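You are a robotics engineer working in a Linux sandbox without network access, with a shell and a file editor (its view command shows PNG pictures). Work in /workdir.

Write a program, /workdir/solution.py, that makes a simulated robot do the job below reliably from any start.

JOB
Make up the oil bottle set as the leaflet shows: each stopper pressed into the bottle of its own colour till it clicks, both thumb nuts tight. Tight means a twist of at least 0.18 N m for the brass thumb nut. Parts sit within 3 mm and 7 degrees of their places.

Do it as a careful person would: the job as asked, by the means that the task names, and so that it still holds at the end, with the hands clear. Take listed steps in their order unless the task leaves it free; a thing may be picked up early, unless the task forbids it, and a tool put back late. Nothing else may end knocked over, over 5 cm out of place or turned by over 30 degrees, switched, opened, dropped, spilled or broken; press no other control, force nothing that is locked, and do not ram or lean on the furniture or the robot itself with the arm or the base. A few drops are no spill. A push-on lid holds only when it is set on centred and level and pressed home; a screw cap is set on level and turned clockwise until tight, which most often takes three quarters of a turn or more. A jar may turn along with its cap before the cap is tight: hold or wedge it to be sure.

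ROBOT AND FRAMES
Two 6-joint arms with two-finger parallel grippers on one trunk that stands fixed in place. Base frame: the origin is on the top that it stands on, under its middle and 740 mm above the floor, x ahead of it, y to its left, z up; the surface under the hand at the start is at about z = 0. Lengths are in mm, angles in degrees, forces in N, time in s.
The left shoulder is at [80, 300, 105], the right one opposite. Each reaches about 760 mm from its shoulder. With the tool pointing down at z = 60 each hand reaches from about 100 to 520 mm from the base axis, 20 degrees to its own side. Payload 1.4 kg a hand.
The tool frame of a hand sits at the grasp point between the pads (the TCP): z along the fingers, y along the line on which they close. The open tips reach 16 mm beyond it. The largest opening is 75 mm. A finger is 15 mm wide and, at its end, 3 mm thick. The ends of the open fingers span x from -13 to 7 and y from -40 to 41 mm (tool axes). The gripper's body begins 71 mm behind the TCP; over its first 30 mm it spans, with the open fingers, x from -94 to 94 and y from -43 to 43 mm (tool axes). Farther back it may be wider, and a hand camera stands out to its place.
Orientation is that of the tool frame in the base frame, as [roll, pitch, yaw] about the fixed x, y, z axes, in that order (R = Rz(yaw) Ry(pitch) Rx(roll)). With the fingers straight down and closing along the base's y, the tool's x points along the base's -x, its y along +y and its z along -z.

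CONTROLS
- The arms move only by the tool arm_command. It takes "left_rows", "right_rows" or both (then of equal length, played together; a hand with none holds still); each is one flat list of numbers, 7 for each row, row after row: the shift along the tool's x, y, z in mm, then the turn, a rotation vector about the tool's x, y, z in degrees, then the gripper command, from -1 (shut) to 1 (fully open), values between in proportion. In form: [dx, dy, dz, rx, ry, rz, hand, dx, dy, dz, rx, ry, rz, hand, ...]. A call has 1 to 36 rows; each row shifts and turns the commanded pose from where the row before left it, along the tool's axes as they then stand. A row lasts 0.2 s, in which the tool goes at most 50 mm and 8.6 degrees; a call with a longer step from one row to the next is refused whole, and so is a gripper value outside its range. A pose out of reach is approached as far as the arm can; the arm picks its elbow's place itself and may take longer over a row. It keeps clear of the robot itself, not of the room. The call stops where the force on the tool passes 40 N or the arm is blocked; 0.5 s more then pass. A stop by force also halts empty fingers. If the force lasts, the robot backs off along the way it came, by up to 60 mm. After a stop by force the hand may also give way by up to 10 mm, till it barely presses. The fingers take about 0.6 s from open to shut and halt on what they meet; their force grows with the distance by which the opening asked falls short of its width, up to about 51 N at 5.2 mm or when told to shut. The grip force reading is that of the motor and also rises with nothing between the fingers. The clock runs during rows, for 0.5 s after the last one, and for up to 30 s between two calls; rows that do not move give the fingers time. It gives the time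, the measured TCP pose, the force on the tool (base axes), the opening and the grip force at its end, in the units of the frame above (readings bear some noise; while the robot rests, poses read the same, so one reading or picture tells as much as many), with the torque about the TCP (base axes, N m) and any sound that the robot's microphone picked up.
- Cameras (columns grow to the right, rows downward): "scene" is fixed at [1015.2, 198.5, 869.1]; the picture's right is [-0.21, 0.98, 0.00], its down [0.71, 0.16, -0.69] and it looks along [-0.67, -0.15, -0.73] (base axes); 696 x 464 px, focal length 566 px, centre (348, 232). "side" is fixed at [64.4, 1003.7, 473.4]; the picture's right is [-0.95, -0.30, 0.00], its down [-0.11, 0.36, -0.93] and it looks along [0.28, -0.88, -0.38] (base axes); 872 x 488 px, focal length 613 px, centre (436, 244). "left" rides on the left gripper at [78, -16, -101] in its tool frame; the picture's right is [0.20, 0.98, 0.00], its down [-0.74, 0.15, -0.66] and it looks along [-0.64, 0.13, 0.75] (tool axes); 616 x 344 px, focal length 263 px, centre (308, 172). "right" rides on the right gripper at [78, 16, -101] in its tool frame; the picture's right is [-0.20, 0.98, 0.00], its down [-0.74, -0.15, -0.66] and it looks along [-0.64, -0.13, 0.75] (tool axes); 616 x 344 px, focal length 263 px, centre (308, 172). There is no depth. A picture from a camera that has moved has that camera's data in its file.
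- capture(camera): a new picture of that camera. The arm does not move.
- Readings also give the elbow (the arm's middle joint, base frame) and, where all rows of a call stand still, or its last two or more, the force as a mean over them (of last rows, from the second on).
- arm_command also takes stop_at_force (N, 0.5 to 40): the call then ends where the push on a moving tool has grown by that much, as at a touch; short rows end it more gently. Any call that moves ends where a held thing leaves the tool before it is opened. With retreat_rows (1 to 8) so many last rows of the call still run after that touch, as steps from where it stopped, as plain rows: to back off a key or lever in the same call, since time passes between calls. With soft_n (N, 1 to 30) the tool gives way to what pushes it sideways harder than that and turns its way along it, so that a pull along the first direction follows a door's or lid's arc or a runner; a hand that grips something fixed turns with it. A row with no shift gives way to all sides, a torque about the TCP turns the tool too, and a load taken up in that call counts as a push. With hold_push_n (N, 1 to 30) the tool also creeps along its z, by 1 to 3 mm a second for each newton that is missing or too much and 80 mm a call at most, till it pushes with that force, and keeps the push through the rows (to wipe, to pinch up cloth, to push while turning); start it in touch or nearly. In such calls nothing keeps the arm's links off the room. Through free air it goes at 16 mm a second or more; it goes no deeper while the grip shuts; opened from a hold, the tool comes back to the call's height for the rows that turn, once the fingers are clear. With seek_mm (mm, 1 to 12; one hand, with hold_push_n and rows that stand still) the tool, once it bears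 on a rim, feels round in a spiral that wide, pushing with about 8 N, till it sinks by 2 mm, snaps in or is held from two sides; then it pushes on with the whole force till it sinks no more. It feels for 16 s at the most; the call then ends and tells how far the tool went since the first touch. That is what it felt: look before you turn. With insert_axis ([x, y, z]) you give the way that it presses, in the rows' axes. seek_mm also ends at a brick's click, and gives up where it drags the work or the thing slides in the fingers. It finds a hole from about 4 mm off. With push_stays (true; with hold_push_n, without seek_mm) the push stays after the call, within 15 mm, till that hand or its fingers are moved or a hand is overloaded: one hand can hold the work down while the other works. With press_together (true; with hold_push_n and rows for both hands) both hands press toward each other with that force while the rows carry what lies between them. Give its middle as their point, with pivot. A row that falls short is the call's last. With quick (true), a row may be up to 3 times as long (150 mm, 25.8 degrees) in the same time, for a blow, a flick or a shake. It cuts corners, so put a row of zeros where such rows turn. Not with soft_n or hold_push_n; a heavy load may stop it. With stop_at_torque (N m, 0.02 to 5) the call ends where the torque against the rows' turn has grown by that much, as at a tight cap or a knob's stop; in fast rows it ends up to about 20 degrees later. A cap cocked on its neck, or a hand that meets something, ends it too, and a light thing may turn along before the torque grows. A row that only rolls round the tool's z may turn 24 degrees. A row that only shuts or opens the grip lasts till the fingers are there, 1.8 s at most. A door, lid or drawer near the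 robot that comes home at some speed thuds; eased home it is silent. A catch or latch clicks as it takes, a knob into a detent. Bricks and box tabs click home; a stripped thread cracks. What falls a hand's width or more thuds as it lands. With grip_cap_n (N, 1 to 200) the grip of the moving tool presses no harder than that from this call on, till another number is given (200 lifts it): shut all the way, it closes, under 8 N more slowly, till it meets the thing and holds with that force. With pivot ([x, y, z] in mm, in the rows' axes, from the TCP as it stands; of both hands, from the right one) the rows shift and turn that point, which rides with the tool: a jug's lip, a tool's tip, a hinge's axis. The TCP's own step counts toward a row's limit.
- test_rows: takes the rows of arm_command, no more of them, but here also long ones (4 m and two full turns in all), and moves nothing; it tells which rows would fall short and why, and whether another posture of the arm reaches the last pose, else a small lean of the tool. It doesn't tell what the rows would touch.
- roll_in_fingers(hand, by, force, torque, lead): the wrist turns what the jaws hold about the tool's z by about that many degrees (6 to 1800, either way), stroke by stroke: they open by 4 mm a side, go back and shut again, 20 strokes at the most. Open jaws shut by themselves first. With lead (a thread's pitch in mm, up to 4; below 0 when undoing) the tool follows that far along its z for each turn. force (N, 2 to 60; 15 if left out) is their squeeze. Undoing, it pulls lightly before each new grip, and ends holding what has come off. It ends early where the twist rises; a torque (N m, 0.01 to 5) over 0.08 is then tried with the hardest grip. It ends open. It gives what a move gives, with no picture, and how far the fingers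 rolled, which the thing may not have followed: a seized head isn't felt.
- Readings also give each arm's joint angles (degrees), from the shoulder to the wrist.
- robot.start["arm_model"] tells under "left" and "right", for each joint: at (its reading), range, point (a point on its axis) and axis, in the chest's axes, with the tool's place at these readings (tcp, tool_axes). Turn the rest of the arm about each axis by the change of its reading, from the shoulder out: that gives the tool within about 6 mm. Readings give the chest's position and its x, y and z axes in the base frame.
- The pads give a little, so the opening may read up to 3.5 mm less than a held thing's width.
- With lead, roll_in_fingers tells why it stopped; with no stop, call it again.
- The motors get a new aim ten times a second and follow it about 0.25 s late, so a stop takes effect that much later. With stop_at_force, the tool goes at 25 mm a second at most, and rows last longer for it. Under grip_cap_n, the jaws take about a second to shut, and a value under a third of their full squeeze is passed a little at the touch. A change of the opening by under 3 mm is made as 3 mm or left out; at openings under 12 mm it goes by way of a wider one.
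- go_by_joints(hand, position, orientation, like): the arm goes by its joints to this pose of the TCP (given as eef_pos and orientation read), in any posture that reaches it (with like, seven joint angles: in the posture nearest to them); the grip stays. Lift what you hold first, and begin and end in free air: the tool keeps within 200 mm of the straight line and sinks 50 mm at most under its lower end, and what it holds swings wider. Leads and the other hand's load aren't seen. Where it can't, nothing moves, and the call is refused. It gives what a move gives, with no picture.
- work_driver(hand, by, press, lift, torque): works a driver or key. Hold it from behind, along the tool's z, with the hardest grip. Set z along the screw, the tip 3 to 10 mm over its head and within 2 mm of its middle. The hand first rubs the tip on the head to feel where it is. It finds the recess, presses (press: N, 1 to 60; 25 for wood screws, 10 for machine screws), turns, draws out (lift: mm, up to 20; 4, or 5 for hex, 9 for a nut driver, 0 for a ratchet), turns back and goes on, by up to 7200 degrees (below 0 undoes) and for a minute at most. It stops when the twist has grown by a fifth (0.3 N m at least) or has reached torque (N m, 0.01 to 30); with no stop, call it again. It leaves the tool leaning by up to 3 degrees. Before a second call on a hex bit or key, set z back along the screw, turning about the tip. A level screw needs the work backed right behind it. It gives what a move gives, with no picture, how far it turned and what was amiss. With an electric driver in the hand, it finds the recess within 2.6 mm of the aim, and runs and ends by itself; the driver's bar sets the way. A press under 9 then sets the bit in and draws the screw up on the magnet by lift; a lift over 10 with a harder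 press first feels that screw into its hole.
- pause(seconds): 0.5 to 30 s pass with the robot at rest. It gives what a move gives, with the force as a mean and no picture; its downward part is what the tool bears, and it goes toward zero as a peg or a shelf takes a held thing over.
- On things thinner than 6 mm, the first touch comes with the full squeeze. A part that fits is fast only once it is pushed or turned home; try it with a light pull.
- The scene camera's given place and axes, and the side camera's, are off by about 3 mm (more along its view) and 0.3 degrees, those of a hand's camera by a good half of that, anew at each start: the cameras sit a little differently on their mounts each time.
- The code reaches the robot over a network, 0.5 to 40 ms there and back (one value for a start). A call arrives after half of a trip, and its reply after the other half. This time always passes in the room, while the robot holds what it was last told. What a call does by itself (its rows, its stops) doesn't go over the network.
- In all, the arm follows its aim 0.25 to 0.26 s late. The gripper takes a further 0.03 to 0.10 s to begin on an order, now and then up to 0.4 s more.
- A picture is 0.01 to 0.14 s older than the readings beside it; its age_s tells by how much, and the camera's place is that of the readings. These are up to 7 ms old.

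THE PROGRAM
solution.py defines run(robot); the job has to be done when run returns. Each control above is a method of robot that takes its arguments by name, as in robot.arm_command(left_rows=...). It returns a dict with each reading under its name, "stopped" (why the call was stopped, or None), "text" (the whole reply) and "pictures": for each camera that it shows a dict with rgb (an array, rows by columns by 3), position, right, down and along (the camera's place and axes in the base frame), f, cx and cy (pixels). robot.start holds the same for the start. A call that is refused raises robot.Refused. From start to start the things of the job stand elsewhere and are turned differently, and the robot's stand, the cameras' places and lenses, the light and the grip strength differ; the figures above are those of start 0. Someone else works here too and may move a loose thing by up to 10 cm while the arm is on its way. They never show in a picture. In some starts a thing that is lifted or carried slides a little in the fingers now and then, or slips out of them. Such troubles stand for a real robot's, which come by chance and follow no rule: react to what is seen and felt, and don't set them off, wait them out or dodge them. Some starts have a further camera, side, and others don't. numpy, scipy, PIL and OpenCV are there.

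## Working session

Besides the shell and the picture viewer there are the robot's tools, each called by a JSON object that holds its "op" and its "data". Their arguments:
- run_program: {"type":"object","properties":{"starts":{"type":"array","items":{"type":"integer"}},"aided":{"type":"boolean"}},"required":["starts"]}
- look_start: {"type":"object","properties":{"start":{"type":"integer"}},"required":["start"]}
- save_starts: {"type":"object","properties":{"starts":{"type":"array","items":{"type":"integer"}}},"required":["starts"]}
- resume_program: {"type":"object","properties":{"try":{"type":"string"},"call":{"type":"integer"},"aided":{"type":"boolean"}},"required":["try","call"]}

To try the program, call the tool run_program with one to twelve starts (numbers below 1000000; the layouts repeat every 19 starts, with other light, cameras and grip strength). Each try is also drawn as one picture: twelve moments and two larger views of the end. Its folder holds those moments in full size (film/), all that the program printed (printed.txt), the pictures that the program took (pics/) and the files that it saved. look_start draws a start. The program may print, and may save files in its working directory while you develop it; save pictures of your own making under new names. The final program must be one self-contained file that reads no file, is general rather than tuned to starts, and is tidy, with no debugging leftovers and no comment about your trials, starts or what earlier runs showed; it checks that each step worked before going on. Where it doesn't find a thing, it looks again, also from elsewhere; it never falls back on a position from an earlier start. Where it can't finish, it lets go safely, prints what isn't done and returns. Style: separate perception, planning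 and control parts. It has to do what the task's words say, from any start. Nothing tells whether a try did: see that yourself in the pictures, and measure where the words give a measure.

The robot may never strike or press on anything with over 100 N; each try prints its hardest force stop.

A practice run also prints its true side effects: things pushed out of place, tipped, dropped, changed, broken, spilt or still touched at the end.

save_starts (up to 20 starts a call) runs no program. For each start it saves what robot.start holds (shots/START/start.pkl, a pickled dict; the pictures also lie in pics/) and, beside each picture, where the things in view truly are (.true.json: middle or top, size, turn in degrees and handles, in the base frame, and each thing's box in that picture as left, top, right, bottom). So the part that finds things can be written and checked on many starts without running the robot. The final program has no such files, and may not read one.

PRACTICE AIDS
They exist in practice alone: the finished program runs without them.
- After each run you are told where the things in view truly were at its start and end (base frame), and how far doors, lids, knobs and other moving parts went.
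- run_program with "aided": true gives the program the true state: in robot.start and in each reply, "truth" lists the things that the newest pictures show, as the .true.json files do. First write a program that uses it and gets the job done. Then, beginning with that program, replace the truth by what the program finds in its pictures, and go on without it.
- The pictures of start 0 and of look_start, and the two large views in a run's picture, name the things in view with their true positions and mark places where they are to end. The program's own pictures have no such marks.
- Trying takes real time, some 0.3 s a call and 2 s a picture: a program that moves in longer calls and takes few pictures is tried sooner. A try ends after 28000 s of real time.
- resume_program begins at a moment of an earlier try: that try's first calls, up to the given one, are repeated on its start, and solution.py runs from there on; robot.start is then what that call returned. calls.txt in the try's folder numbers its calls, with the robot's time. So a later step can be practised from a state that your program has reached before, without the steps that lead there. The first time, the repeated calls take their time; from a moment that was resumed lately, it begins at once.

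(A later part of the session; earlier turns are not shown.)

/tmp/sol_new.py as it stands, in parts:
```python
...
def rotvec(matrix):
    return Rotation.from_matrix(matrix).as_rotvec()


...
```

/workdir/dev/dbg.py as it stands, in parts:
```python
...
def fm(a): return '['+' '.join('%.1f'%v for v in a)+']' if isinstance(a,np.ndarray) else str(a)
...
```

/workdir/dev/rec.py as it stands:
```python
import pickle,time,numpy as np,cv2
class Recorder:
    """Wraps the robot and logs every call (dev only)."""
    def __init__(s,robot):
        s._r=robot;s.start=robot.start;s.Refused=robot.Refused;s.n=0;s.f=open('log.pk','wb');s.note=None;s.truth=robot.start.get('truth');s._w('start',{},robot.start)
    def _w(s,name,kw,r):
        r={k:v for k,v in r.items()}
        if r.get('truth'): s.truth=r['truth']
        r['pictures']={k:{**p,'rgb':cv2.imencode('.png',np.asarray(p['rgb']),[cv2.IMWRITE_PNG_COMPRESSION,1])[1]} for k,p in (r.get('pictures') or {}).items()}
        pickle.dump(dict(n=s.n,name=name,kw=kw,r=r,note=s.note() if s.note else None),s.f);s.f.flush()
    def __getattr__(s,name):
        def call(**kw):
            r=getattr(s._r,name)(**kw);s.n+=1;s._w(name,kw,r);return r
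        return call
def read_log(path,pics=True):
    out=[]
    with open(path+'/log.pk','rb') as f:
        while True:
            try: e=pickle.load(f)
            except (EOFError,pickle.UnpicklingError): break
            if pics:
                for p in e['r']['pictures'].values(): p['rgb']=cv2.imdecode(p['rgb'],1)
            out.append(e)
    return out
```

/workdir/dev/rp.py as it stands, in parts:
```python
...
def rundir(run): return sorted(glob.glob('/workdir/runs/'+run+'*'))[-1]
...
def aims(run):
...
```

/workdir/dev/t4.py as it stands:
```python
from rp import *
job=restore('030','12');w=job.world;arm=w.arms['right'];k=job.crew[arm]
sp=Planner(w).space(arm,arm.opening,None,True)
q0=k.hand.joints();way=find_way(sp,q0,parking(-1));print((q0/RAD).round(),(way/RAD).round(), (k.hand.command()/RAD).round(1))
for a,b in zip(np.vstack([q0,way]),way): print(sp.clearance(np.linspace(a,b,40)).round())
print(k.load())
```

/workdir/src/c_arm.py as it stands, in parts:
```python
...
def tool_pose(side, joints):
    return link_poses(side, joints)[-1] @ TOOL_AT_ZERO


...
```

```bash
cd /workdir; grep -n "twist\|T3\|stroke\|fasten" runs/047_start1010/say.txt | cut -c1-140 | sed -n 15,85p; grep -rn "crack" runs/04*/calls.txt runs/04*/say.txt | head; sed -n 1000,1008p runs/047_start1010/calls.txt | cut -c1-200
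```

```text
218:1503 #864 p368   stroke 4.9 [-82.0 0.2 198.1] [-0.7 -0.1 184.8]
219:1517 #870 p369   stroke 5.2 [-82.0 0.2 197.8] [-0.7 -0.1 184.8]
220:1530 #876 p370   stroke 5.6 [-82.0 0.2 197.4] [-0.7 -0.0 184.8]
221:1544 #882 p371   stroke 5.9 [-82.0 0.2 197.1] [-0.7 -0.0 184.8]
222:1559 #888 p372   stroke 6.2 [-82.0 0.2 197.0] [-0.7 0.1 184.8]
223:1566 #891 p372    twist 3.0 T -0.06 [0.2 0.8 7.1] ((11.0, 205.0), -86.0)
224:1571 #893 p372    twist 6.0 T 0.00 [-1.1 -0.7 5.6] ((11.0, 205.0), -86.0)
225:1577 #895 p372    twist 9.0 T 0.08 [-1.6 -0.3 7.6] ((10.0, 205.0), -86.0)
226:1582 #897 p372    twist 12.0 T 0.01 [-0.7 -1.0 8.4] ((7.0, 205.0), -86.0)
227:1588 #899 p372    twist 15.0 T -0.03 [-0.4 1.8 5.9] ((4.0, 205.0), -86.0)
228:1593 #901 p372    twist 18.0 T -0.02 [-1.4 1.2 5.9] ((2.0, 205.0), -86.0)
229:1598 #903 p372    twist 21.0 T -0.03 [-0.9 0.7 6.1] ((-1.0, 205.0), -86.0)
230:1604 #905 p372    twist 24.0 T -0.05 [-0.3 0.8 7.0] ((-4.0, 205.0), -86.0)
231:1610 #907 p372    twist 27.0 T -0.02 [-0.7 0.4 5.3] ((-7.0, 205.0), -86.0)
232:1616 #909 p372    twist 30.0 T 0.10 [0.0 0.3 8.0] ((-10.0, 205.0), -86.0)
233:1623 #911 p372    twist 33.0 T 0.14 [-0.3 -1.6 9.8] ((-13.0, 205.0), -86.0)
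234:1629 #913 p372    twist 34.5 T 0.04 [-1.1 -1.2 9.1] ((-14.0, 205.0), -86.0)
235:1634 #915 p372    twist 37.5 T 0.01 [-0.1 0.3 7.7] ((-16.0, 205.0), -86.0)
236:1639 #917 p372    twist 40.5 T 0.04 [-1.1 -0.7 7.4] ((-19.0, 205.0), -86.0)
237:1645 #919 p372    twist 43.5 T 0.09 [-1.1 -0.7 7.9] ((-23.0, 205.0), -86.0)
238:1650 #921 p372    twist 46.5 T 0.01 [-1.5 0.3 6.1] ((-25.0, 205.0), -86.0)
239:1655 #923 p372    twist 49.5 T 0.07 [-0.1 -0.1 6.5] ((-28.0, 205.0), -86.0)
240:1660 #925 p372    twist 52.5 T 0.03 [-0.1 -0.7 6.1] ((-31.0, 205.0), -86.0)
241:1665 #927 p372    twist 55.5 T 0.07 [-0.4 0.2 6.7] ((-34.0, 205.0), -86.0)
242:1670 #929 p372    twist 58.5 T 0.07 [-1.0 -0.8 7.9] ((-37.0, 205.0), -86.0)
243:1675 #931 p372    twist 61.5 T 0.01 [-0.5 0.2 6.0] ((-40.0, 205.0), -86.0)
244:1681 #933 p372    twist 64.5 T 0.12 [-0.7 0.0 6.6] ((-43.0, 205.0), -86.0)
245:1685 #935 p372    twist 67.5 T 0.11 [-0.4 -0.8 7.9] ((-45.0, 205.0), -86.0)
246:1691 #937 p372    twist 70.5 T -0.02 [1.0 -0.9 8.9] ((-49.0, 205.0), -86.0)
247:1696 #939 p372    twist 73.5 T 0.05 [-0.4 0.2 6.6] ((-51.0, 205.0), -86.0)
248:1701 #941 p372    twist 76.5 T 0.06 [-1.0 0.1 7.3] ((-55.0, 205.0), -86.0)
249:1706 #943 p372    twist 79.5 T 0.07 [0.2 -0.8 7.9] ((-57.0, 205.0), -86.0)
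250:1710 #945 p372    twist 82.5 T 0.10 [-0.9 -0.7 6.5] ((-60.0, 205.0), -86.0)
251:1716 #947 p372    twist 85.5 T 0.07 [-0.7 0.2 6.4] ((-63.0, 205.0), -86.0)
252:1721 #949 p372    twist 88.5 T 0.07 [-0.8 -1.4 8.7] ((-66.0, 205.0), -86.0)
253:1726 #951 p372    twist 91.5 T 0.08 [-0.5 0.5 5.9] ((-69.0, 205.0), -86.0)
254:1730 #953 p372    twist 94.5 T 0.05 [0.1 0.5 6.5] ((-72.0, 205.0), -86.0)
255:1735 #955 p372    twist 97.5 T 0.16 [-2.0 1.2 6.2] ((-75.0, 205.0), -86.0)
256:1740 #957 p372    twist 99.0 T 0.06 [-0.8 -1.3 8.2] ((-77.0, 205.0), -86.0)
257:1746 #959 p372    twist 102.0 T 0.08 [-0.1 -0.5 6.3] ((-79.0, 205.0), -86.0)
258:1752 #961 p372    twist 105.0 T 0.13 [0.1 -1.0 7.3] ((-82.0, 205.0), -86.0)
259:1757 #963 p372    twist 106.5 T 0.11 [0.1 0.6 7.4] ((-83.0, 205.0), -86.0)
260:1763 #965 p372    twist 109.5 T 0.08 [1.3 -1.0 8.7] ((-87.0, 205.0), -86.0)
261:1768 #967 p372    twist 112.5 T 0.10 [-0.3 0.0 6.6] ((-90.0, 205.0), -86.0)
262:1773 #969 p372    twist 115.5 T 0.10 [0.0 0.4 6.6] ((-92.0, 205.0), -86.0)
263:1778 #971 p372    twist 118.5 T 0.07 [-0.4 -0.4 6.4] ((-96.0, 205.0), -86.0)
264:1784 #973 p372    twist 121.5 T 0.12 [-1.2 0.9 5.0] ((-99.0, 205.0), -86.0)
265:1790 #975 p372    twist 124.5 T 0.11 [-1.1 -0.5 5.8] ((-101.0, 205.0), -86.0)
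266:1798 #979 p373   stroke 6.5 [-82.0 0.2 197.0] [-0.8 0.1 184.8]
267:1805 #982 p373    twist 3.0 T 0.54 [-1.3 -1.4 7.6] ((-102.0, 205.0), -87.0)
268:1811 #984 p373    twist 4.5 T 0.29 [-1.2 0.2 6.2] ((-102.0, 205.0), -87.0)
269:1815 #986 p373    twist 6.0 T 0.34 [-0.4 -1.3 6.7] ((-102.0, 205.0), -87.0)
270:1820 #988 p373    twist 7.5 T 0.20 [-0.4 0.2 5.5] ((-102.0, 205.0), -87.0)
271:1825 #990 p373    T3 0.25 ((-102.0, 205.0), -87.0)
1000 1883.0 s arm_command
1001 1883.0 s capture
1002 1885.4 s arm_command
1003 1885.4 s capture
1004 1887.0 s arm_command
1005 1889.4 s arm_command
1006 1890.2 s go_by_joints
1007 1890.2 s capture
1008 1890.3 s capture
```

```bash
cd /workdir; cat src/h_control.py; cat dev/rp.py
```

```text
# ======================================================================
# Control: driving the arms
# ======================================================================
STICKING = np.array([0.18, 0.3, 0.25, 0.3, 0.25, 0.22]) * RAD
FADING = (2.2, -2.0, 1.7, -1.45, 1.2, -1.0, 0.8, -0.55, 0.3, 0)
LIGHT_GRIP, HARDEST_GRIP = 12, 200


class Setback(Exception):
    """A step went wrong in a way that a new attempt may mend."""


class NoWay(Setback):
    """An arm has no free way to where it was to go."""


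class Hand:
    """Drives one arm through joint angles, given as its readings should show them.

    The joints stick and trail their command, so fine moves shake them a little and lead them
    by the lag that was last seen."""

    def __init__(self, robot, world, arm):
        self.robot, self.world, self.arm = robot, world, arm
        self.aim, self.width, self.lag = arm.reading.copy(), 75.0, np.zeros(6)
        self.weight, self.sounds = 0.0, []

    def joints(self):
        return joints_for(self.arm.side, self.arm.reading)

    def command(self):
        return joints_for(self.arm.side, self.aim)

    def send(self, joints, width=None, **options):
        """Plays commanded joint angles, one set a row; tells whether all rows were played."""
        if not np.isfinite(joints).all():
            raise Setback("that is out of the %s arm's reach" % self.arm.name)
        self.width = float(np.clip(self.width if width is None else width, 0, 75))
        rows, aims = [], [self.aim]
        for aim in tool_pose(self.arm.side, np.array(joints)):
            size = np.linalg.norm(step_between(aims[-1], aim).reshape(2, 3), axis=1)
            for left in range(int(max(size / (8.4 * RAD, 49))) + 1, 0, -1):
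                step = step_between(aims[-1], aim) / left
                angles, way = (step[:3] / RAD).round(2), step[3:].round(1)
                rows.append([*way, *angles, self.width / 37.5 - 1])
                aims.append(nudged(aims[-1], np.r_[angles * RAD, way]))
        for first in range(0, len(rows), 36):
            flat = np.ravel(rows[first:first + 36]).tolist()
            reply = self.robot.arm_command(**{self.arm.name + "_rows": flat}, **options)
            self.world.read(reply)
            self.aim = aims[min(first + 36, len(rows))]
            self.sounds += re.findall(r"\w+", str(reply.get("heard", "")))
            say(*[line for line in reply["text"].split("\n") if "heard" in line or "stopped" in line or "out of reach" in line])
            if reply["stopped"]:
                self.anchor(reply)
                raise Setback("the %s arm was %s" % (self.arm.name, reply["stopped"]))
            if "out of reach" in reply["text"]:
                self.anchor(reply)
                return False
        return True

    def anchor(self, reply):
        """Makes the command known again, after the robot has cut some rows short."""
        name, self.aim = self.arm.name, self.arm.reading.copy()
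        with contextlib.suppress(self.robot.Refused):
            self.world.read(self.robot.go_by_joints(
                hand=name, position=list(reply[name + "_eef_pos"]),
                orientation=list(reply[name + "_orientation"]),
                like=list(reply[name + "_joint angles"])))

    def led(self, joints, push=0.0):
        """The command that holds these angles against the load's weight and pushes down there."""
        force = np.multiply.outer(push - self.weight, UP)
        return joints + self.lag - giving_way(self.arm.side, joints, force)

    def travel(self, path, pace=1.0):
        """Goes briskly through waypoints, easing into each."""
        rows, start = [], self.command()
        for end in self.led(np.asarray(path)):
            poses = tool_pose(self.arm.side, np.linspace(start, end, 12))
            steps = np.linalg.norm(step_between(poses[:-1], poses[1:]).reshape(-1, 2, 3), axis=2)
            count = int(17 / pace * (steps / (8 * RAD, 44)).max()) + 2
            part = np.linspace(0, 1, count + 1)[1:, None]
            rows += list(start + (end - start) * part ** 2 * (3 - 2 * part))
            start = end
        self.send(rows + rows[-1:])
        if self.distance_to(path[-1]) > 25:
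            raise Setback("the %s arm was held up on its way" % self.arm.name)

    def distance_to(self, joints):
        """How far the hand is from its pose at these joint angles, in mm, turning counted in."""
        step = step_between(self.arm.reading, tool_pose(self.arm.side, np.nan_to_num(joints)))
        return np.linalg.norm(step[3:]) + 100 * np.linalg.norm(step[:3])

    def check_near(self, target):
        """Fine moves aren't planned round obstacles, so they have to be short."""
        if self.distance_to(target) > 75:
            raise Setback("the %s hand is too far from its work" % self.arm.name)

    def shaken(self, goal, strength):
        """Rows that shake the joints round a goal, less and less."""
        way = np.where(goal > self.command(), 1, -1)
        return [goal + way * STICKING * size for size in FADING if abs(size) <= 2.2 * strength]

    def settle(self, target, strength=1.0):
        """Goes the short way to joint angles in free air and shakes the joints into place."""
        self.check_near(target)
        goal = self.led(target)
        count = int(joint_distance(target, self.joints()) / (1.5 * RAD))
        rows = list(np.linspace(self.command(), goal, count + 1)[1:])
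        if self.send(rows + self.shaken(goal, strength)):
            self.lag += 0.3 * np.clip(target - self.joints(), -0.4 * RAD, 0.4 * RAD)

    def twist(self, target, push):
        """Strains toward joint angles, and gives the clockwise twist that the hand then bears.
        Shaking takes most of the joints' friction out of that reading."""
        self.check_near(target)
        goal = self.led(target, push)
        self.send([goal] + self.shaken(goal, 0.55) + [goal] * 2)
        return self.arm.torque[2]

    def glide(self, targets, shake=1.3, push=0.0):
        """Goes through joint angles, one set a row, keeping the joints from sticking."""
        self.check_near(targets[0])
        signs = (-1) ** (np.arange(len(targets))[:, None] + np.array([0, 0, 1, 0, 0, 1]))
        goals = self.led(targets, push)
        rows = list(goals + signs * STICKING * shake)
        tail = [goals[-1] + signs[-1] * STICKING * shake * size for size in (-0.7, 0.4, 0)]
        self.send(rows + tail)

    def grip(self, width, force=HARDEST_GRIP):
        """Sets the fingers; a light grip takes longer to shut."""
        rows = [self.command()] * (4 if width or force == HARDEST_GRIP else 6)
        return self.send(rows, width, grip_cap_n=force)
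from dbg import *
from rec import read_log
import glob,dbg
class Fake:
    class Refused(Exception): pass
    def __init__(s,L,n): s.L=L;s.i=n;s.start=L[0]['r'];s.n=n
    def __getattr__(s,name):
        def call(**kw):
            s.i+=1;s.n+=1
            while s.L[s.i]['name']=='capture' and (name!='capture' or s.L[s.i]['kw']!=kw): s.i+=1;s.n+=1
            e=s.L[s.i];assert e['name']==name,(e['name'],name,s.i);r=dict(e['r'])
            r['pictures']={k:{**p,'rgb':cv2.imdecode(p['rgb'],1)} for k,p in r['pictures'].items()};return r
        return call
def rundir(run): return sorted(glob.glob('/workdir/runs/'+run+'*'))[-1]
def restore(run,step):
    d=rundir(run);L=read_log(d,False);p=glob.glob(f'{d}/state_*_{step}.pkl')[0];n=int(os.path.basename(p).split('_')[1])
    i=[j for j,e in enumerate(L) if e['n']==n];F=Fake(L,i[-1] if i else 0);S['r']=F;k=load_state(p,F)
    os.makedirs('/tmp/rp',exist_ok=True);os.chdir('/tmp/rp');lib.say=lambda *a:print('#%d p%d'%(F.n,k.world.pictures_taken),*[fm(x) for x in a]);return k
def aims(run):
    L=read_log(rundir(run),False);W={h:Arm(Belief(),h,L[0]['r']) for h in SIDES};A={h:W[h].reading.copy() for h in SIDES};out=[]
    for e in L[1:]:
        if e['name']!='arm_command': continue
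        for h in SIDES:
            if h+'_rows' in e['kw']:
                Q=[]
                for r in np.reshape(e['kw'][h+'_rows'],(-1,7)): A[h]=nudged(A[h],np.r_[r[3:6]*RAD,r[:3]]);Q.append(joints_for(SIDES[h],A[h]))
                W[h].read(e['r']);out.append((e['n'],h,np.array(Q),joints_for(SIDES[h],W[h].reading),W[h].force,W[h].torque,e['r']))
                if e['r']['stopped']: A[h]=W[h].reading.copy()
    return out
```

```bash
cd /workdir; ls runs | tr '\n' ' '; echo; for d in runs/03[5-9]_*; do grep -q "twist" $d/say.txt 2>/dev/null && python /tmp/t4.py $(basename $d) 2>&1 | cut -c1-420; done; grep -n "twist\|T3\|stroke 6" runs/047_start1014/say.txt | cut -c1-120 | tail -62
```

```text
002_start0 003_start0 004_start0 005_start2 005_start4 005_start5 006_start4 007_start4 008_start4 008_start7 009_start0 009_start1 009_start13 009_start15 009_start3 009_start6 009_start7 009_start8 010_start1 011_start4 012_start11 013_start11 014_start11 015_start11 016_start11 017_start11 018_start11 019_start11 020_start11 021_start11 022_start11 023_start11 024_start11 025_start11 026_start11 027_start11 028_start11 029_start11 030_start11 031_start11 032_start11 033_start22 033_start24 034_start19 034_start20 034_start21 034_start23 035_start21 035_start25 035_start26 035_start27 036_start28 036_start29 036_start30 036_start31 037_start32 037_start33 037_start34 037_start35 037_start36 037_start37 037_start40 037_start41 038_start33 038_start34 039_start42 039_start43 039_start44 039_start45 040_start44 040_start45 040_start46 040_start47 040_start48 040_start49 040_start50 040_start51 040_start52 040_start53 040_start54 040_start55 041_start1000 041_start1001 041_start1002 041_start1003 042_start1000 042_start1002 043_start1000 044_start1000 044_start1002 045_start1000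 046_start1004 046_start1005 046_start1006 046_start1007 046_start1008 046_start1009 046_start1010 046_start1011 047_start1005 047_start1010 047_start1012 047_start1013 047_start1014 047_start1015 047_start1016 047_start1017 
Traceback (most recent call last):
  File "/tmp/t4.py", line 20, in <module>
    first=min(i for i,s in enumerate(seq) if s[0]>=min(ends))
ValueError: min() iterable argument is empty
Traceback (most recent call last):
  File "/tmp/t4.py", line 20, in <module>
    first=min(i for i,s in enumerate(seq) if s[0]>=min(ends))
ValueError: min() iterable argument is empty
Traceback (most recent call last):
  File "/tmp/t4.py", line 20, in <module>
    first=min(i for i,s in enumerate(seq) if s[0]>=min(ends))
ValueError: min() iterable argument is empty
Traceback (most recent call last):
  File "/tmp/t4.py", line 20, in <module>
    first=min(i for i,s in enumerate(seq) if s[0]>=min(ends))
ValueError: min() iterable argument is empty
Traceback (most recent call last):
  File "/tmp/t4.py", line 20, in <module>
    first=min(i for i,s in enumerate(seq) if s[0]>=min(ends))
ValueError: min() iterable argument is empty
Traceback (most recent call last):
  File "/tmp/t4.py", line 20, in <module>
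    first=min(i for i,s in enumerate(seq) if s[0]>=min(ends))
ValueError: min() iterable argument is empty
Traceback (most recent call last):
  File "/tmp/t4.py", line 20, in <module>
    first=min(i for i,s in enumerate(seq) if s[0]>=min(ends))
ValueError: min() iterable argument is empty
Traceback (most recent call last):
  File "/tmp/t4.py", line 20, in <module>
    first=min(i for i,s in enumerate(seq) if s[0]>=min(ends))
ValueError: min() iterable argument is empty
Traceback (most recent call last):
  File "/tmp/t4.py", line 20, in <module>
    first=min(i for i,s in enumerate(seq) if s[0]>=min(ends))
ValueError: min() iterable argument is empty
Traceback (most recent call last):
  File "/tmp/t4.py", line 20, in <module>
    first=min(i for i,s in enumerate(seq) if s[0]>=min(ends))
ValueError: min() iterable argument is empty
Traceback (most recent call last):
  File "/tmp/t4.py", line 20, in <module>
    first=min(i for i,s in enumerate(seq) if s[0]>=min(ends))
ValueError: min() iterable argument is empty
Traceback (most recent call last):
  File "/tmp/t4.py", line 20, in <module>
    first=min(i for i,s in enumerate(seq) if s[0]>=min(ends))
ValueError: min() iterable argument is empty
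038_start33 274 z0 211.0 rundown [np.float64(1856.0), np.float64(1982.0), np.float64(2107.0), np.float64(2164.0), np.float64(2167.0)] first 2168.0 end 2224.0 yaw0 2.0 yawend 298.0
    8:10/05 10:13/10 13:17/12 14:12/15 16:13/10 18:20/11 20:20/15 21:17/18 23:20/20 24:20/17 25:21/16 26:23/23 27:22/17 28:27/19 29:24/20 30:26/16 31:22/14 32:21/10 33:24/18 34:23/23 35:26/21 37:30/19 38:28/32 40:30/25 42:31/26 43:30/31 44:35/28 45:31/28 46:35/25 47:33/35 48:39/34 49:31/35 50:32/24 51:28/29 52:32/31 54:35/38 56:30/46 57:29/35 58:26/28 59:37/32 60:40/33 61:32/30 62:37/34 63:28/31 64:34/33
038_start33 722 z0 205.0 rundown [np.float64(-0.0)] first 1.0 end 1.0 yaw0 298.0 yawend 297.0
038_start34 308 z0 211.0 rundown [np.float64(1798.0), np.float64(1918.0), np.float64(2039.0), np.float64(2155.0), np.float64(2165.0)] first 2164.0 end 2251.0 yaw0 81.0 yawend 350.0
    4:-/- 5:18/01 6:14/04 8:12/07 10:05/05 12:08/13 13:18/14 15:17/07 17:17/16 18:28/15 19:20/20 21:20/20 22:25/21 23:24/24 25:27/20 26:26/23 27:28/24 28:29/22 29:30/25 30:28/20 31:36/26 33:27/28 34:30/33 36:31/34 38:32/26 39:35/28 41:31/32 42:35/30 43:37/27 44:36/31 46:37/30 47:36/30 48:38/29 49:41/31 50:40/24 51:38/37 52:39/35 54:42/31 56:39/32 57:44/41 58:40/30 59:34/35 60:44/36 61:36/33 62:42/34 63:41/35 64:37/32
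038_start34 732 z0 205.0 rundown [np.float64(-0.0)] first -0.0 end 14.0 yaw0 350.0 yawend 336.0
038_start34 1190 z0 205.0 rundown [np.float64(-0.0)] first -1.0 end 2.0 yaw0 335.0 yawend 333.0
038_start34 1366 z0 205.0 rundown [np.float64(-0.0)] first -0.0 end 26.0 yaw0 333.0 yawend 307.0
038_start34 1638 z0 211.0 rundown [np.float64(1813.0), np.float64(1928.0), np.float64(2038.0), np.float64(2153.0), np.float64(2167.0)] first 2167.0 end 2227.0 yaw0 130.0 yawend 63.0
    7:09/02 7:14/00 8:11/01 10:09/00 12:10/06 14:08/11 16:15/14 17:22/18 18:24/21 20:22/14 21:20/21 23:17/14 24:25/22 25:25/19 26:24/20 27:24/21 28:24/22 29:27/20 30:24/24 31:28/24 32:30/23 34:27/27 36:30/27 37:31/31 38:30/25 40:34/28 41:35/31 43:35/31 44:38/33 46:35/31 47:30/27 48:40/33 49:38/29 50:35/30 51:31/34 52:27/31 53:34/35 54:35/33 55:32/28 56:42/34 57:37/31 58:38/32 60:38/36 61:36/26 62:33/33 63:35/30 64:37
038_start34 2058 z0 205.0 rundown [np.float64(-0.0)] first -0.0 end -1.0 yaw0 309.0 yawend 310.0
039_start42 907 z0 211.0 rundown [np.float64(1987.0), np.float64(2113.0), np.float64(2163.0), np.float64(2164.0), np.float64(2165.0)] first 2167.0 end 2196.0 yaw0 83.0 yawend 47.0
    7:10 10:15 12:15 13:12 16:16 17:17 18:17 20:18 22:26 24:23 25:24 26:27 27:34 28:31 29:24 30:28 31:22 32:20 33:14 34:26 35:36 36:28
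039_start42 1162 z0 211.0 rundown [np.float64(1989.0), np.float64(2115.0), np.float64(2164.0), np.float64(2166.0), np.float64(2167.0)] first 2169.0 end 2190.0 yaw0 72.0 yawend 42.0
    9:05 10:04 11:18 12:20 15:18 16:18 17:18 18:20 20:21 21:21 23:20 24:25 25:29 27:31 28:31 29:36 30:29
039_start43 721 z0 211.0 rundown [np.float64(2034.0), np.float64(2145.0), np.float64(2163.0), np.float64(2164.0), np.float64(2168.0)] first 2169.0 end 2193.0 yaw0 142.0 yawend 109.0
    9:- 11:12 13:15 14:13 16:14 17:18 18:20 19:18 20:19 22:24 23:26 24:30 26:22 27:32 28:29 29:30 30:34 32:30 33:30
039_start43 953 z0 211.0 rundown [np.float64(1918.0), np.float64(2036.0), np.float64(2156.0), np.float64(2197.0), np.float64(2236.0)] first 2236.0 end 2238.0 yaw0 100.0 yawend 22.0
    76:16 77:52 78:34
280:2112 #1116 p409    twist 10.5 T 0.04 [-0.2 -1.3 7.1] ((-110.0, 205.0), -152.0)
281:2117 #1118 p409    twist 13.5 T 0.04 [0.0 -0.9 7.8] ((-113.0, 205.0), -152.0)
282:2122 #1120 p409    twist 16.5 T 0.02 [0.6 -1.7 7.8] ((-116.0, 205.0), -152.0)
283:2128 #1122 p409    twist 19.5 T 0.03 [0.4 -0.4 8.4] ((-119.0, 205.0), -152.0)
284:2135 #1124 p409    twist 22.5 T 0.13 [-0.9 -0.7 5.9] ((-121.0, 205.0), -152.0)
285:2141 #1126 p409    twist 24.0 T 0.12 [-0.2 -0.9 7.0] ((-122.0, 205.0), -152.0)
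286:2147 #1128 p409    twist 27.0 T 0.13 [0.9 -0.2 6.3] ((-123.0, 205.0), -152.0)
287:2153 #1130 p409    twist 28.5 T 0.29 [0.1 -1.2 7.3] ((-124.0, 205.0), -152.0)
288:2159 #1132 p409    twist 30.0 T 0.26 [0.1 -1.4 7.7] ((-125.0, 205.0), -152.0)
289:2164 #1134 p409    twist 31.5 T 0.25 [-0.3 0.4 7.2] ((-126.0, 205.0), -152.0)
290:2169 #1136 p409    twist 33.0 T 0.25 [0.8 -0.3 8.4] ((-127.0, 205.0), -152.0)
291:2175 #1138 p409    twist 34.5 T 0.30 [1.0 -1.7 6.1] ((-129.0, 205.0), -152.0)
292:2180 #1140 p409    twist 36.0 T 0.28 [0.1 -0.5 6.7] ((-130.0, 205.0), -152.0)
293:2186 #1142 p409    twist 37.5 T 0.28 [1.4 0.1 7.7] ((-131.0, 205.0), -152.0)
294:2191 #1144 p409    twist 39.0 T 0.37 [1.3 -0.2 6.7] ((-132.0, 205.0), -152.0)
295:2197 #1146 p409    twist 40.5 T 0.16 [1.5 0.6 6.6] ((-134.0, 205.0), -152.0)
296:2204 #1148 p409    twist 42.0 T 0.10 [1.0 -0.2 7.1] ((-137.0, 205.0), -152.0)
297:2211 #1150 p409    twist 45.0 T 0.09 [0.6 0.1 7.4] ((-140.0, 205.0), -152.0)
298:2219 #1152 p409    twist 48.0 T 0.04 [0.0 0.6 8.0] ((-143.0, 205.0), -152.0)
299:2226 #1154 p409    twist 51.0 T 0.14 [0.8 -0.6 7.5] ((-147.0, 205.0), -152.0)
300:2234 #1156 p409    twist 52.5 T 0.20 [-0.5 -2.1 6.3] ((-148.0, 205.0), -152.0)
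301:2242 #1158 p409    twist 54.0 T 0.13 [0.6 -0.5 6.8] ((-150.0, 205.0), -152.0)
302:2250 #1160 p409    twist 55.5 T 0.17 [-0.5 -0.8 6.5] ((-152.0, 205.0), -152.0)
303:2257 #1162 p409    twist 57.0 T 0.10 [0.5 0.0 6.4] ((-154.0, 205.0), -152.0)
304:2265 #1164 p409    twist 60.0 T 0.12 [0.1 0.6 7.1] ((-156.0, 205.0), -152.0)
305:2272 #1166 p409    twist 63.0 T 0.15 [-1.4 -0.6 5.5] ((-159.0, 205.0), -152.0)
306:2280 #1168 p409    twist 64.5 T 0.19 [-0.7 0.0 5.2] ((-160.0, 205.0), -152.0)
307:2286 #1170 p409    twist 66.0 T 0.14 [-1.0 -0.3 5.4] ((-162.0, 205.0), -152.0)
308:2293 #1172 p409    twist 67.5 T 0.13 [-0.5 -1.1 6.1] ((-164.0, 205.0), -152.0)
309:2300 #1174 p409    twist 69.0 T 0.15 [-0.4 -0.9 6.0] ((-165.0, 205.0), -152.0)
310:2306 #1176 p409    twist 70.5 T 0.02 [1.2 0.5 8.0] ((-167.0, 205.0), -152.0)
311:2312 #1178 p409    twist 73.5 T 0.19 [-1.2 -1.2 6.3] ((-169.0, 205.0), -152.0)
312:2318 #1180 p409    twist 75.0 T 0.15 [0.0 0.3 4.9] ((-171.0, 205.0), -152.0)
313:2323 #1182 p409    twist 76.5 T 0.09 [-0.2 -0.7 6.3] ((-173.0, 205.0), -152.0)
314:2329 #1184 p409    twist 79.5 T 0.05 [0.1 0.6 7.0] ((-176.0, 205.0), -152.0)
315:2336 #1186 p409    twist 82.5 T 0.15 [-0.4 -0.7 7.0] ((-179.0, 205.0), -152.0)
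316:2345 #1188 p409    twist 84.0 T 0.04 [1.2 -0.3 8.7] ((179.0, 205.0), -152.0)
317:2353 #1190 p409    twist 87.0 T 0.08 [0.3 -0.4 6.8] ((177.0, 205.0), -152.0)
318:2361 #1192 p409    twist 90.0 T 0.05 [1.7 0.5 7.6] ((174.0, 205.0), -152.0)
319:2370 #1194 p409    twist 93.0 T 0.16 [0.6 -0.8 6.7] ((171.0, 205.0), -152.0)
320:2377 #1196 p409    twist 94.5 T 0.11 [-0.4 -0.3 6.0] ((169.0, 205.0), -152.0)
321:2385 #1198 p409    twist 97.5 T 0.13 [0.9 -0.1 7.3] ((166.0, 205.0), -152.0)
322:2391 #1200 p409    twist 99.0 T 0.13 [0.2 0.0 6.2] ((165.0, 205.0), -152.0)
323:2398 #1202 p409    twist 100.5 T 0.10 [0.2 -1.0 6.4] ((163.0, 205.0), -152.0)
324:2404 #1204 p409    twist 103.5 T 0.13 [0.3 -1.0 5.5] ((160.0, 205.0), -152.0)
325:2412 #1206 p409    twist 105.0 T 0.08 [-0.4 0.2 6.9] ((158.0, 205.0), -152.0)
326:2419 #1208 p409    twist 108.0 T 0.12 [-0.1 -0.7 7.2] ((156.0, 205.0), -152.0)
327:2427 #1210 p409    twist 111.0 T 0.09 [1.5 -0.6 8.3] ((152.0, 205.0), -152.0)
328:2435 #1212 p409    twist 114.0 T 0.07 [1.6 -0.2 8.2] ((149.0, 205.0), -152.0)
329:2443 #1216 p410   stroke 6.5 [82.0 -0.1 197.1] [-1.0 -0.2 185.0]
330:2452 #1220 p410    twist 3.0 T 0.14 [-0.2 0.0 7.0] ((149.0, 205.0), -152.0)
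331:2459 #1222 p410    twist 4.5 T 0.15 [1.5 -1.5 7.5] ((149.0, 205.0), -152.0)
332:2464 #1224 p410    twist 6.0 T 0.10 [0.6 -2.0 7.5] ((149.0, 205.0), -152.0)
333:2469 #1226 p410    twist 9.0 T -0.05 [-0.2 1.9 7.3] ((149.0, 205.0), -152.0)
334:2474 #1228 p410    twist 12.0 T -0.05 [0.2 0.0 6.8] ((149.0, 205.0), -152.0)
335:2479 #1230 p410    twist 15.0 T -0.08 [0.5 0.9 6.5] ((149.0, 205.0), -152.0)
336:2484 #1232 p410    twist 18.0 T -0.08 [0.0 -0.6 7.6] ((149.0, 205.0), -152.0)
337:2490 #1234 p410    twist 21.0 T 0.10 [-0.9 0.1 7.1] ((149.0, 205.0), -152.0)
338:2496 #1236 p410    twist 24.0 T 0.22 [0.8 -1.7 7.7] ((149.0, 205.0), -152.0)
339:2502 #1238 p410    twist 25.5 T 0.45 [0.2 -2.8 7.7] ((149.0, 205.0), -152.0)
340:2507 #1240 p410    twist 27.0 T 0.44 [0.7 -1.2 8.4] ((149.0, 205.0), -152.0)
341:2515 #1242 p410    T3 0.42 ((149.0, 205.0), -152.0)
```

```bash
cd /workdir; cat src/c_arm.py | sed -n 1,151p
```

```text
# ======================================================================
# The arms' geometry
# ======================================================================
SIDES = {"left": 1, "right": -1}
JOINT_AXES = (2, 1, 1, 1, 0, 2)
JOINT_POINTS = np.array([[60, 0, 0], [80, 0, 105], [80, 0, 369.05], [325, 0, 429],
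                         [325, 0, 355], [325, 0, 355]])
TOOL_AT_ZERO = frame(np.diag([-1.0, 1.0, -1.0]), (281, 0, 188.7))
JOINT_LOW = np.array([-148, -88, -62, -178, -88, -118]) * RAD
JOINT_HIGH = np.array([148, 118, 85, -2, 88, 118]) * RAD
STIFFNESS = np.array([80, 80, 80, 10, 10, 10])
LINK_MASSES = ((1, (80, 0, 240), 1.2), (2, (210, 0, 415), 1.0), (3, (335, 0, 400), 0.45),
               (4, (325, 0, 340), 0.4), (5, (320, 0, 270), 0.7))


def link_poses(side, joints):
    """How far each link is moved from its place at zero angles."""
    pose, poses = shift(y=300 * side), []
    for k, (axis, point) in enumerate(zip(JOINT_AXES, JOINT_POINTS)):
        step = turn(axis, joints[..., k])
        step[..., :3, 3] = point - step[..., :3, :3] @ point
        pose = pose @ step
        poses.append(pose)
    return poses


def tool_pose(side, joints):
    return link_poses(side, joints)[-1] @ TOOL_AT_ZERO


def joints_for(side, pose):
    """The joint angles for a tool pose, whatever their ranges; NaN out of reach."""
    wrist = carry(pose @ inverse(TOOL_AT_ZERO), JOINT_POINTS[5]) - (60, 300 * side, 0)
    swing = np.arctan2(wrist[..., 1], wrist[..., 0])
    rest = (turn(2, -swing) @ pose @ inverse(TOOL_AT_ZERO))[..., :3, :3]
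    pitch = np.arctan2(rest[..., 0, 2], rest[..., 2, 2])
    out = np.hypot(wrist[..., 0], wrist[..., 1]) + 74 * np.sin(pitch) - 20
    up = wrist[..., 2] + 74 * np.cos(pitch) - 105
    upper, fore = 264.05, np.hypot(245, 59.95)
    bend = (out ** 2 + up ** 2 - upper ** 2 - fore ** 2) / (2 * upper * fore)
    bend = np.arccos(np.where(np.abs(bend) < 1.02, bend, np.nan).clip(-1, 1))
    lift = np.arctan2(out, up) - np.arctan2(fore * np.sin(bend), upper + fore * np.cos(bend))
    elbow = bend - np.arctan2(245, 59.95)
    return np.stack([swing, lift, elbow, wrapped(pitch - lift - elbow + 1.5) - 1.5,
                     np.arcsin(np.clip(-rest[..., 1, 2], -1, 1)),
                     np.arctan2(rest[..., 1, 0], rest[..., 1, 1])], -1)


def joint_room(joints):
    """The least distance of a joint from the end of its range, or of the wrist from the first
    joint's axis; far below zero out of reach."""
    room = np.minimum(joints - JOINT_LOW, JOINT_HIGH - joints).min(-1)
    lift, fore, pitch = np.moveaxis(np.cumsum(joints[..., 1:4], -1), -1, 0)
    out = 20 + 264 * np.sin(lift) + 245 * np.cos(fore) + 60 * np.sin(fore) - 74 * np.sin(pitch)
    return np.nan_to_num(np.minimum(room, (out - 45) / 300), nan=-9)


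def joint_effects(side, joints):
    """The tool's step, in its own axes, for a turn of each joint."""
    links = link_poses(side, joints)
    back = inverse(links[-1] @ TOOL_AT_ZERO)
    return np.stack([adjoint(back @ link @ shift(*point))[:, axis]
                     for link, axis, point in zip(links, JOINT_AXES, JOINT_POINTS)], 1)


def weight_torques(side, joints):
    """The torque of the arm's own weight at each joint, in N m."""
    links = link_poses(side, joints)
    torques = np.zeros(joints.shape)
    total = moment = 0
    for k, place, mass in LINK_MASSES[::-1]:
        total, moment = total + mass, moment + mass * carry(links[k], place)
        lever = moment - total * carry(links[k], JOINT_POINTS[k])
        axis = links[k][..., :3, JOINT_AXES[k]]
        torques[..., k] = 0.00981 * (axis[..., 1] * lever[..., 0] - axis[..., 0] * lever[..., 1])
    return torques


def giving_way(side, joints, force):
    """How far the soft joints give way to a force (N) on the tool."""
    links = link_poses(side, joints)
    tip = carry(links[-1], TOOL_AT_ZERO[:3, 3])
    return np.stack([dot(link[..., :3, axis], np.cross(tip - carry(link, point), force) / 1000)
                     for link, axis, point in zip(links, JOINT_AXES, JOINT_POINTS)], -1) / STIFFNESS


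def finger_corners(opening, side):
    """The corners of one finger in the tool's axes."""
    return np.array([(x, side * (opening / 2 + y), z) for x, inner, outer, z in (
        (7, 0, 2.5, 12), (-5, 0, 2.5, 12), (7, 1, 6, -16), (-30, 1, 6, -16),
        (7, 3, 23, -54), (-62, 3, 23, -54), (7, 3, 23, -72), (-62, 3, 23, -72))
        for y in (inner, outer)])


def gripper_solids(opening):
    """What of the gripper blocks its own camera's view."""
    reach = max(opening / 2 + 23, 44)
    return [Solid(finger_corners(opening, -1)), Solid(finger_corners(opening, 1)),
            Solid(corners((-90, -reach, -90), (7, reach, -66)))]


def chain_of_balls(start, end, count, radius):
    return np.c_[np.linspace(start, end, count), np.full(count, radius)]


LINK_BALLS = (
    (1, chain_of_balls((80, 0, 140), (80, 0, 369), 7, 48)),
    (2, np.vstack([chain_of_balls((100, 0, 400), (140, 0, 429), 2, 50),
                   chain_of_balls((180, 0, 429), (325, 0, 429), 5, 45)])),
    (3, np.array([(375, 0, 400, 40), (375, 0, 355, 42), (395, 0, 355, 42)])),
    (4, np.array([(325, 0, 355, 42)])))
LINK_COUNT = sum(len(balls) for _, balls in LINK_BALLS)


def foot_balls(side):
    return chain_of_balls((60, 300 * side, 25), (60, 300 * side, 105), 3, 42)


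@functools.lru_cache(64)
def hand_balls(side, opening):
    """Balls (middle, radius) that cover a hand, in the tool's axes, with a little to spare."""
    balls = [chain_of_balls((-44, 0, -105), (-44, 0, -140), 3, 33), [(-82, 0, -95, 19)],
             chain_of_balls((-8, -4 * side, -132), (68, -15 * side, -116), 14, 5.5),
             [(82, -17 * side, -105, 26)]]
    balls += [chain_of_balls((-81, y, -76), (-3, y, -76), 5, 15) for y in (-32, -11, 11, 32)]
    for z, back, half, count in ((13.5, -4, 1.6, 4), (7, -8, 2.2, 4), (0, -13, 2.8, 5),
                                 (-8, -19, 3.4, 5), (-17, -25, 4.5, 5), (-28, -33, 7, 4),
                                 (-41, -42, 10, 4), (-57, -85, 13, 6)):
        y = opening / 2 + half - 0.04 * z
        balls += [chain_of_balls((8 - half, s * y, z), (back, s * y, z), count, half)
                  for s in (-1, 1)]
    return np.vstack(balls)


def arm_balls(side, joints, held):
    """The middles and radii of the balls over an arm's links and of those that its tool holds."""
    links = link_poses(side, joints)
    parts = [(links[k], balls) for k, balls in LINK_BALLS] + [(links[5] @ TOOL_AT_ZERO, held)]
    return (np.concatenate([carry(pose, balls[:, :3]) for pose, balls in parts], -2),
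            np.concatenate([balls[:, 3] for _, balls in parts]))


def room_to_itself(side, joints, opening):
    """How far a hand stays from where the robot holds it off the arms' bases and its upper arm."""
    links, balls = link_poses(side, joints), hand_balls(side, opening)
    balls = balls[(balls[:, 3] > 6) | (balls[:, 2] > 10)]
    hand, radii = links[5] @ TOOL_AT_ZERO, balls[:, 3] - 12 * (balls[:, 0] > 80)
    bases = np.abs(np.abs(carry(hand, balls[:, :3]) - (60, 0, 0)) - (0, 300, 0)) - (36, 104, 60)
    upper = np.abs(carry(inverse(links[1]) @ hand, balls[:, :3]) - (80, 0, 235)) - (0, 0, 135)
    return np.minimum(*[(np.linalg.norm(np.maximum(out, 0), axis=-1) - radii).min(-1) - margin
                        for out, margin in ((bases, 11), (upper, 49))])
```

```bash
cd /workdir; cat > /tmp/t13.py <<'E'
import sys; sys.path.insert(0,'/workdir/dev')
from rp import *
run=sys.argv[1];a,b=int(sys.argv[2]),int(sys.argv[3])
L=read_log(rundir(run),False);byn={e['n']:e for e in L}
ref=None
for n,h,Q,q,F,T,r in aims(run):
    if a<=n<=b:
        c=tool_pose(SIDES[h],Q[-1]);m=tool_pose(SIDES[h],q)
        if ref is None: ref=m
        w=rotvec(c[:3,:3]@m[:3,:3].T)/RAD;y=rotvec(m[:3,:3]@ref[:3,:3].T)/RAD
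        e=byn.get(n+1);nut=[(t['yaw'],t['centre']) for t in (e['r'].get('truth') or []) if 'nut' in t['name']] if e and e['name']=='capture' else ''
        nut=min(nut,key=lambda t:np.linalg.norm(t[1]-m[:3,3]))[0] if nut else ''
        print(n,len(Q),'y%.1f'%y[2],'wind',fm(w),'dq',fm((Q[-1]-q)/RAD),'T',np.round(T,2),'o',r[h+'_opening'],r[h+'_grip_force'],'z%.1f'%m[2,3],nut,r.get('heard',''))
E
python /tmp/t13.py 047_start1014 1108 1242 | awk 'NR<24 || NR>46'
```

```text
1108 4 y0.0 wind [-0.1 -0.0 0.1] dq [-0.0 0.0 -0.2 0.2 -0.0 0.2] T [-0.08 -0.15 -0.03] o 23.2 51.2 z215.8  
1109 9 y-2.8 wind [-1.5 5.8 -1.0] dq [-0.1 1.2 1.6 2.5 -2.8 -0.2] T [ 0.02 -0.04 -0.04] o 23.2 50.6 z214.7 -103.0 
1111 9 y-5.6 wind [-1.5 6.2 -1.3] dq [0.1 1.1 1.6 2.7 -3.0 -0.6] T [-0.05  0.24  0.14] o 23.2 51.3 z214.7 -105.0 
1113 9 y-7.4 wind [-1.4 6.3 -0.9] dq [0.1 1.3 1.5 3.1 -2.8 -0.1] T [ 0.04 -0.02 -0.01] o 23.2 50.7 z214.8 -107.0 
1115 9 y-9.9 wind [-1.3 6.4 -1.4] dq [-0.0 1.1 1.7 3.0 -2.8 -0.5] T [ 0.08 -0.05  0.04] o 23.2 51.1 z214.8 -110.0 
1117 9 y-12.7 wind [-1.1 6.6 -1.6] dq [-0.1 1.0 1.9 3.1 -2.6 -0.6] T [ 0.05 -0.05  0.04] o 23.2 51.5 z214.9 -113.0 
1119 9 y-16.2 wind [-0.9 6.9 -1.0] dq [-0.1 1.2 1.6 3.9 -2.2 0.1] T [0.12 0.03 0.02] o 23.2 50.9 z214.7 -116.0 
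1121 9 y-18.8 wind [-0.8 7.2 -1.3] dq [0.0 1.1 1.8 3.9 -2.3 -0.4] T [0.04 0.04 0.03] o 23.2 50.9 z214.7 -119.0 
1123 9 y-21.3 wind [-0.7 7.6 -1.8] dq [0.1 1.1 1.8 4.1 -2.5 -1.0] T [ 0.13 -0.27  0.13] o 23.2 50.9 z214.9 -121.0 
1125 9 y-22.8 wind [-0.5 7.7 -1.8] dq [0.0 1.1 1.9 4.2 -2.2 -1.0] T [ 0.11 -0.04  0.12] o 23.2 51.3 z215.0 -122.0 
1127 9 y-25.0 wind [0.0 8.1 -2.6] dq [-0.1 1.0 2.0 4.2 -2.0 -1.8] T [-0.14 -0.05  0.13] o 23.2 50.6 z214.9 -123.0 
1129 9 y-26.2 wind [0.0 8.5 -2.8] dq [-0.0 1.3 1.7 4.7 -2.2 -2.0] T [-0.18 -0.02  0.29] o 23.2 50.5 z214.8 -124.0 
1131 9 y-27.3 wind [0.0 8.4 -3.2] dq [0.1 1.0 2.0 4.3 -2.4 -2.6] T [-0.24 -0.1   0.26] o 23.2 51.4 z214.9 -125.0 
1133 9 y-28.9 wind [0.1 8.5 -3.0] dq [0.0 1.1 1.9 4.6 -2.1 -2.4] T [-0.27 -0.03  0.25] o 23.4 50.8 z214.9 -126.0 
1135 9 y-30.3 wind [0.1 8.6 -3.1] dq [0.1 1.1 1.9 4.7 -2.2 -2.5] T [-0.3   0.    0.25] o 23.4 51.2 z214.8 -127.0 
1137 9 y-31.8 wind [0.2 8.7 -3.0] dq [0.0 1.1 1.9 4.8 -2.1 -2.4] T [-0.1  -0.08  0.3 ] o 23.4 51.0 z214.9 -129.0 
1139 9 y-33.3 wind [0.2 8.7 -3.0] dq [0.1 1.1 2.0 4.8 -2.0 -2.5] T [-0.24  0.06  0.28] o 23.4 50.9 z214.8 -130.0 
1141 9 y-34.6 wind [0.3 8.8 -3.1] dq [0.0 1.1 2.0 5.0 -1.8 -2.6] T [-0.23  0.01  0.28] o 23.6 50.9 z214.8 -131.0 
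1143 9 y-35.8 wind [0.2 8.7 -3.3] dq [0.1 1.0 2.1 4.9 -2.1 -2.9] T [-0.25  0.04  0.37] o 23.6 51.1 z214.8 -132.0 
1145 9 y-38.4 wind [0.2 8.8 -2.2] dq [-0.0 1.3 1.8 5.3 -1.4 -1.8] T [-0.15 -0.01  0.16] o 23.6 51.2 z214.6 -134.0 
1147 9 y-40.2 wind [-0.0 8.6 -1.8] dq [0.0 1.1 2.0 5.2 -1.2 -1.4] T [-0.18  0.02  0.1 ] o 23.4 51.2 z214.5 -137.0 
1149 9 y-43.2 wind [-0.1 8.5 -1.7] dq [0.1 1.1 2.0 5.2 -1.1 -1.4] T [-0.22  0.02  0.09] o 23.4 50.5 z214.5 -140.0 
1151 9 y-46.6 wind [-0.1 8.6 -1.2] dq [0.1 1.2 1.9 5.4 -0.7 -1.1] T [-0.25  0.07  0.04] o 23.4 51.3 z214.4 -143.0 
1199 9 y-97.5 wind [0.3 6.0 -0.5] dq [0.0 1.4 1.4 3.5 1.8 -1.5] T [-0.01 -0.04  0.13] o 23.2 51.3 z212.1 165.0 
1201 9 y-99.2 wind [0.2 5.8 -0.3] dq [0.1 1.4 1.5 3.2 1.8 -1.2] T [-0.04 -0.02  0.1 ] o 23.2 50.9 z211.9 163.0 
1203 9 y-102.2 wind [0.4 5.5 -0.4] dq [0.1 1.4 1.4 3.0 1.9 -1.3] T [-0.07  0.    0.13] o 23.2 51.1 z211.8 160.0 
1205 9 y-104.1 wind [0.7 5.4 -0.1] dq [-0.1 1.3 1.5 2.7 2.3 -0.9] T [-0.11  0.26  0.08] o 23.2 50.8 z211.7 158.0 
1207 9 y-107.0 wind [0.8 5.1 -0.3] dq [-0.0 1.3 1.3 2.4 2.3 -1.1] T [0.   0.03 0.12] o 23.2 50.6 z211.5 156.0 
1209 9 y-110.2 wind [1.1 4.7 -0.3] dq [-0.0 1.2 1.4 2.0 2.5 -1.0] T [-0.05  0.2   0.09] o 23.2 50.7 z211.4 152.0 
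1211 9 y-113.2 wind [1.2 4.4 -0.4] dq [-0.1 1.2 1.4 1.6 2.6 -0.9] T [-0.05  0.12  0.07] o 23.2 50.9 z211.4 149.0 
1213 4 y-113.4 wind [0.1 -0.6 -0.7] dq [-0.1 -0.1 -0.0 -0.0 -0.2 -0.8] T [0.04 0.2  0.05] o 23.2 50.9 z212.5  
1214 4 y-113.4 wind [0.2 -0.4 -0.7] dq [-0.1 -0.0 0.1 -0.1 -0.1 -0.7] T [0.01 0.04 0.03] o 37.4 0.0 z213.6  
1215 19 y-0.0 wind [0.2 -0.2 0.1] dq [-0.1 -0.2 0.2 -0.1 0.3 0.3] T [-0.05  0.    0.02] o 37.4 0.2 z216.2 149.0 
1217 7 y-0.4 wind [0.2 -0.2 -0.1] dq [-0.0 -0.3 0.3 -0.2 0.2 -0.2] T [-0.02 -0.01  0.03] o 37.4 0.0 z216.5  
1218 4 y-0.4 wind [0.1 -0.4 -0.1] dq [-0.0 -0.4 0.4 -0.5 0.1 -0.1] T [-0.03 -0.05 -0.01] o 24.8 50.6 z216.6  
1219 9 y-2.6 wind [-1.2 5.9 -1.8] dq [-0.1 0.9 1.9 2.0 -2.8 -1.2] T [ 0.04 -0.03  0.14] o 24.8 51.4 z215.4 149.0 
1221 9 y-4.0 wind [-1.2 6.1 -1.8] dq [-0.1 0.9 1.9 2.2 -2.9 -1.2] T [0.05 0.04 0.15] o 24.8 51.3 z215.4 149.0 
1223 9 y-5.3 wind [-1.4 6.3 -1.9] dq [0.1 1.0 1.9 2.4 -3.2 -1.3] T [0.02 0.   0.1 ] o 24.8 50.8 z215.5 149.0 
1225 9 y-8.9 wind [-1.1 6.5 -1.2] dq [-0.1 1.1 1.8 3.1 -2.5 -0.3] T [-0.08 -0.12 -0.05] o 24.4 50.1 z215.6 149.0 
1227 9 y-11.2 wind [-1.2 6.7 -1.8] dq [-0.0 0.9 1.9 3.1 -2.9 -0.9] T [-0.01 -0.11 -0.05] o 24.1 50.8 z215.2 149.0 
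1229 9 y-14.5 wind [-1.1 7.3 -1.5] dq [0.1 1.2 1.6 3.9 -2.8 -0.5] T [-0.09 -0.15 -0.08] o 23.8 51.0 z215.2 149.0 
1231 9 y-17.8 wind [-1.3 7.1 -1.1] dq [-0.1 1.0 1.8 4.0 -2.6 0.2] T [ 0.03  0.03 -0.08] o 23.6 50.8 z215.3 149.0 
1233 9 y-19.9 wind [-0.9 7.7 -1.9] dq [-0.0 1.2 1.7 4.2 -2.7 -0.9] T [ 0.   -0.15  0.1 ] o 23.2 51.2 z215.3 149.0 
1235 9 y-21.9 wind [-0.7 8.2 -2.9] dq [0.3 1.1 1.9 4.0 -3.0 -2.1] T [-0.04 -0.23  0.22] o 23.2 50.8 z215.6 149.0 
1237 9 y-23.1 wind [-0.2 8.3 -3.1] dq [-0.1 1.2 1.9 4.2 -2.6 -2.2] T [0.2  0.03 0.45] o 23.2 50.7 z215.5 149.0 
1239 9 y-24.2 wind [-0.1 8.7 -3.4] dq [-0.1 1.3 1.8 4.5 -2.6 -2.6] T [ 0.   -0.04  0.44] o 23.4 51.2 z215.4 149.0 
1241 12 y-24.6 wind [-0.1 8.6 -3.1] dq [0.1 1.3 1.8 4.5 -2.6 -2.4] T [0.04 0.03 0.42] o 23.4 50.6 z215.4 149.0 
```

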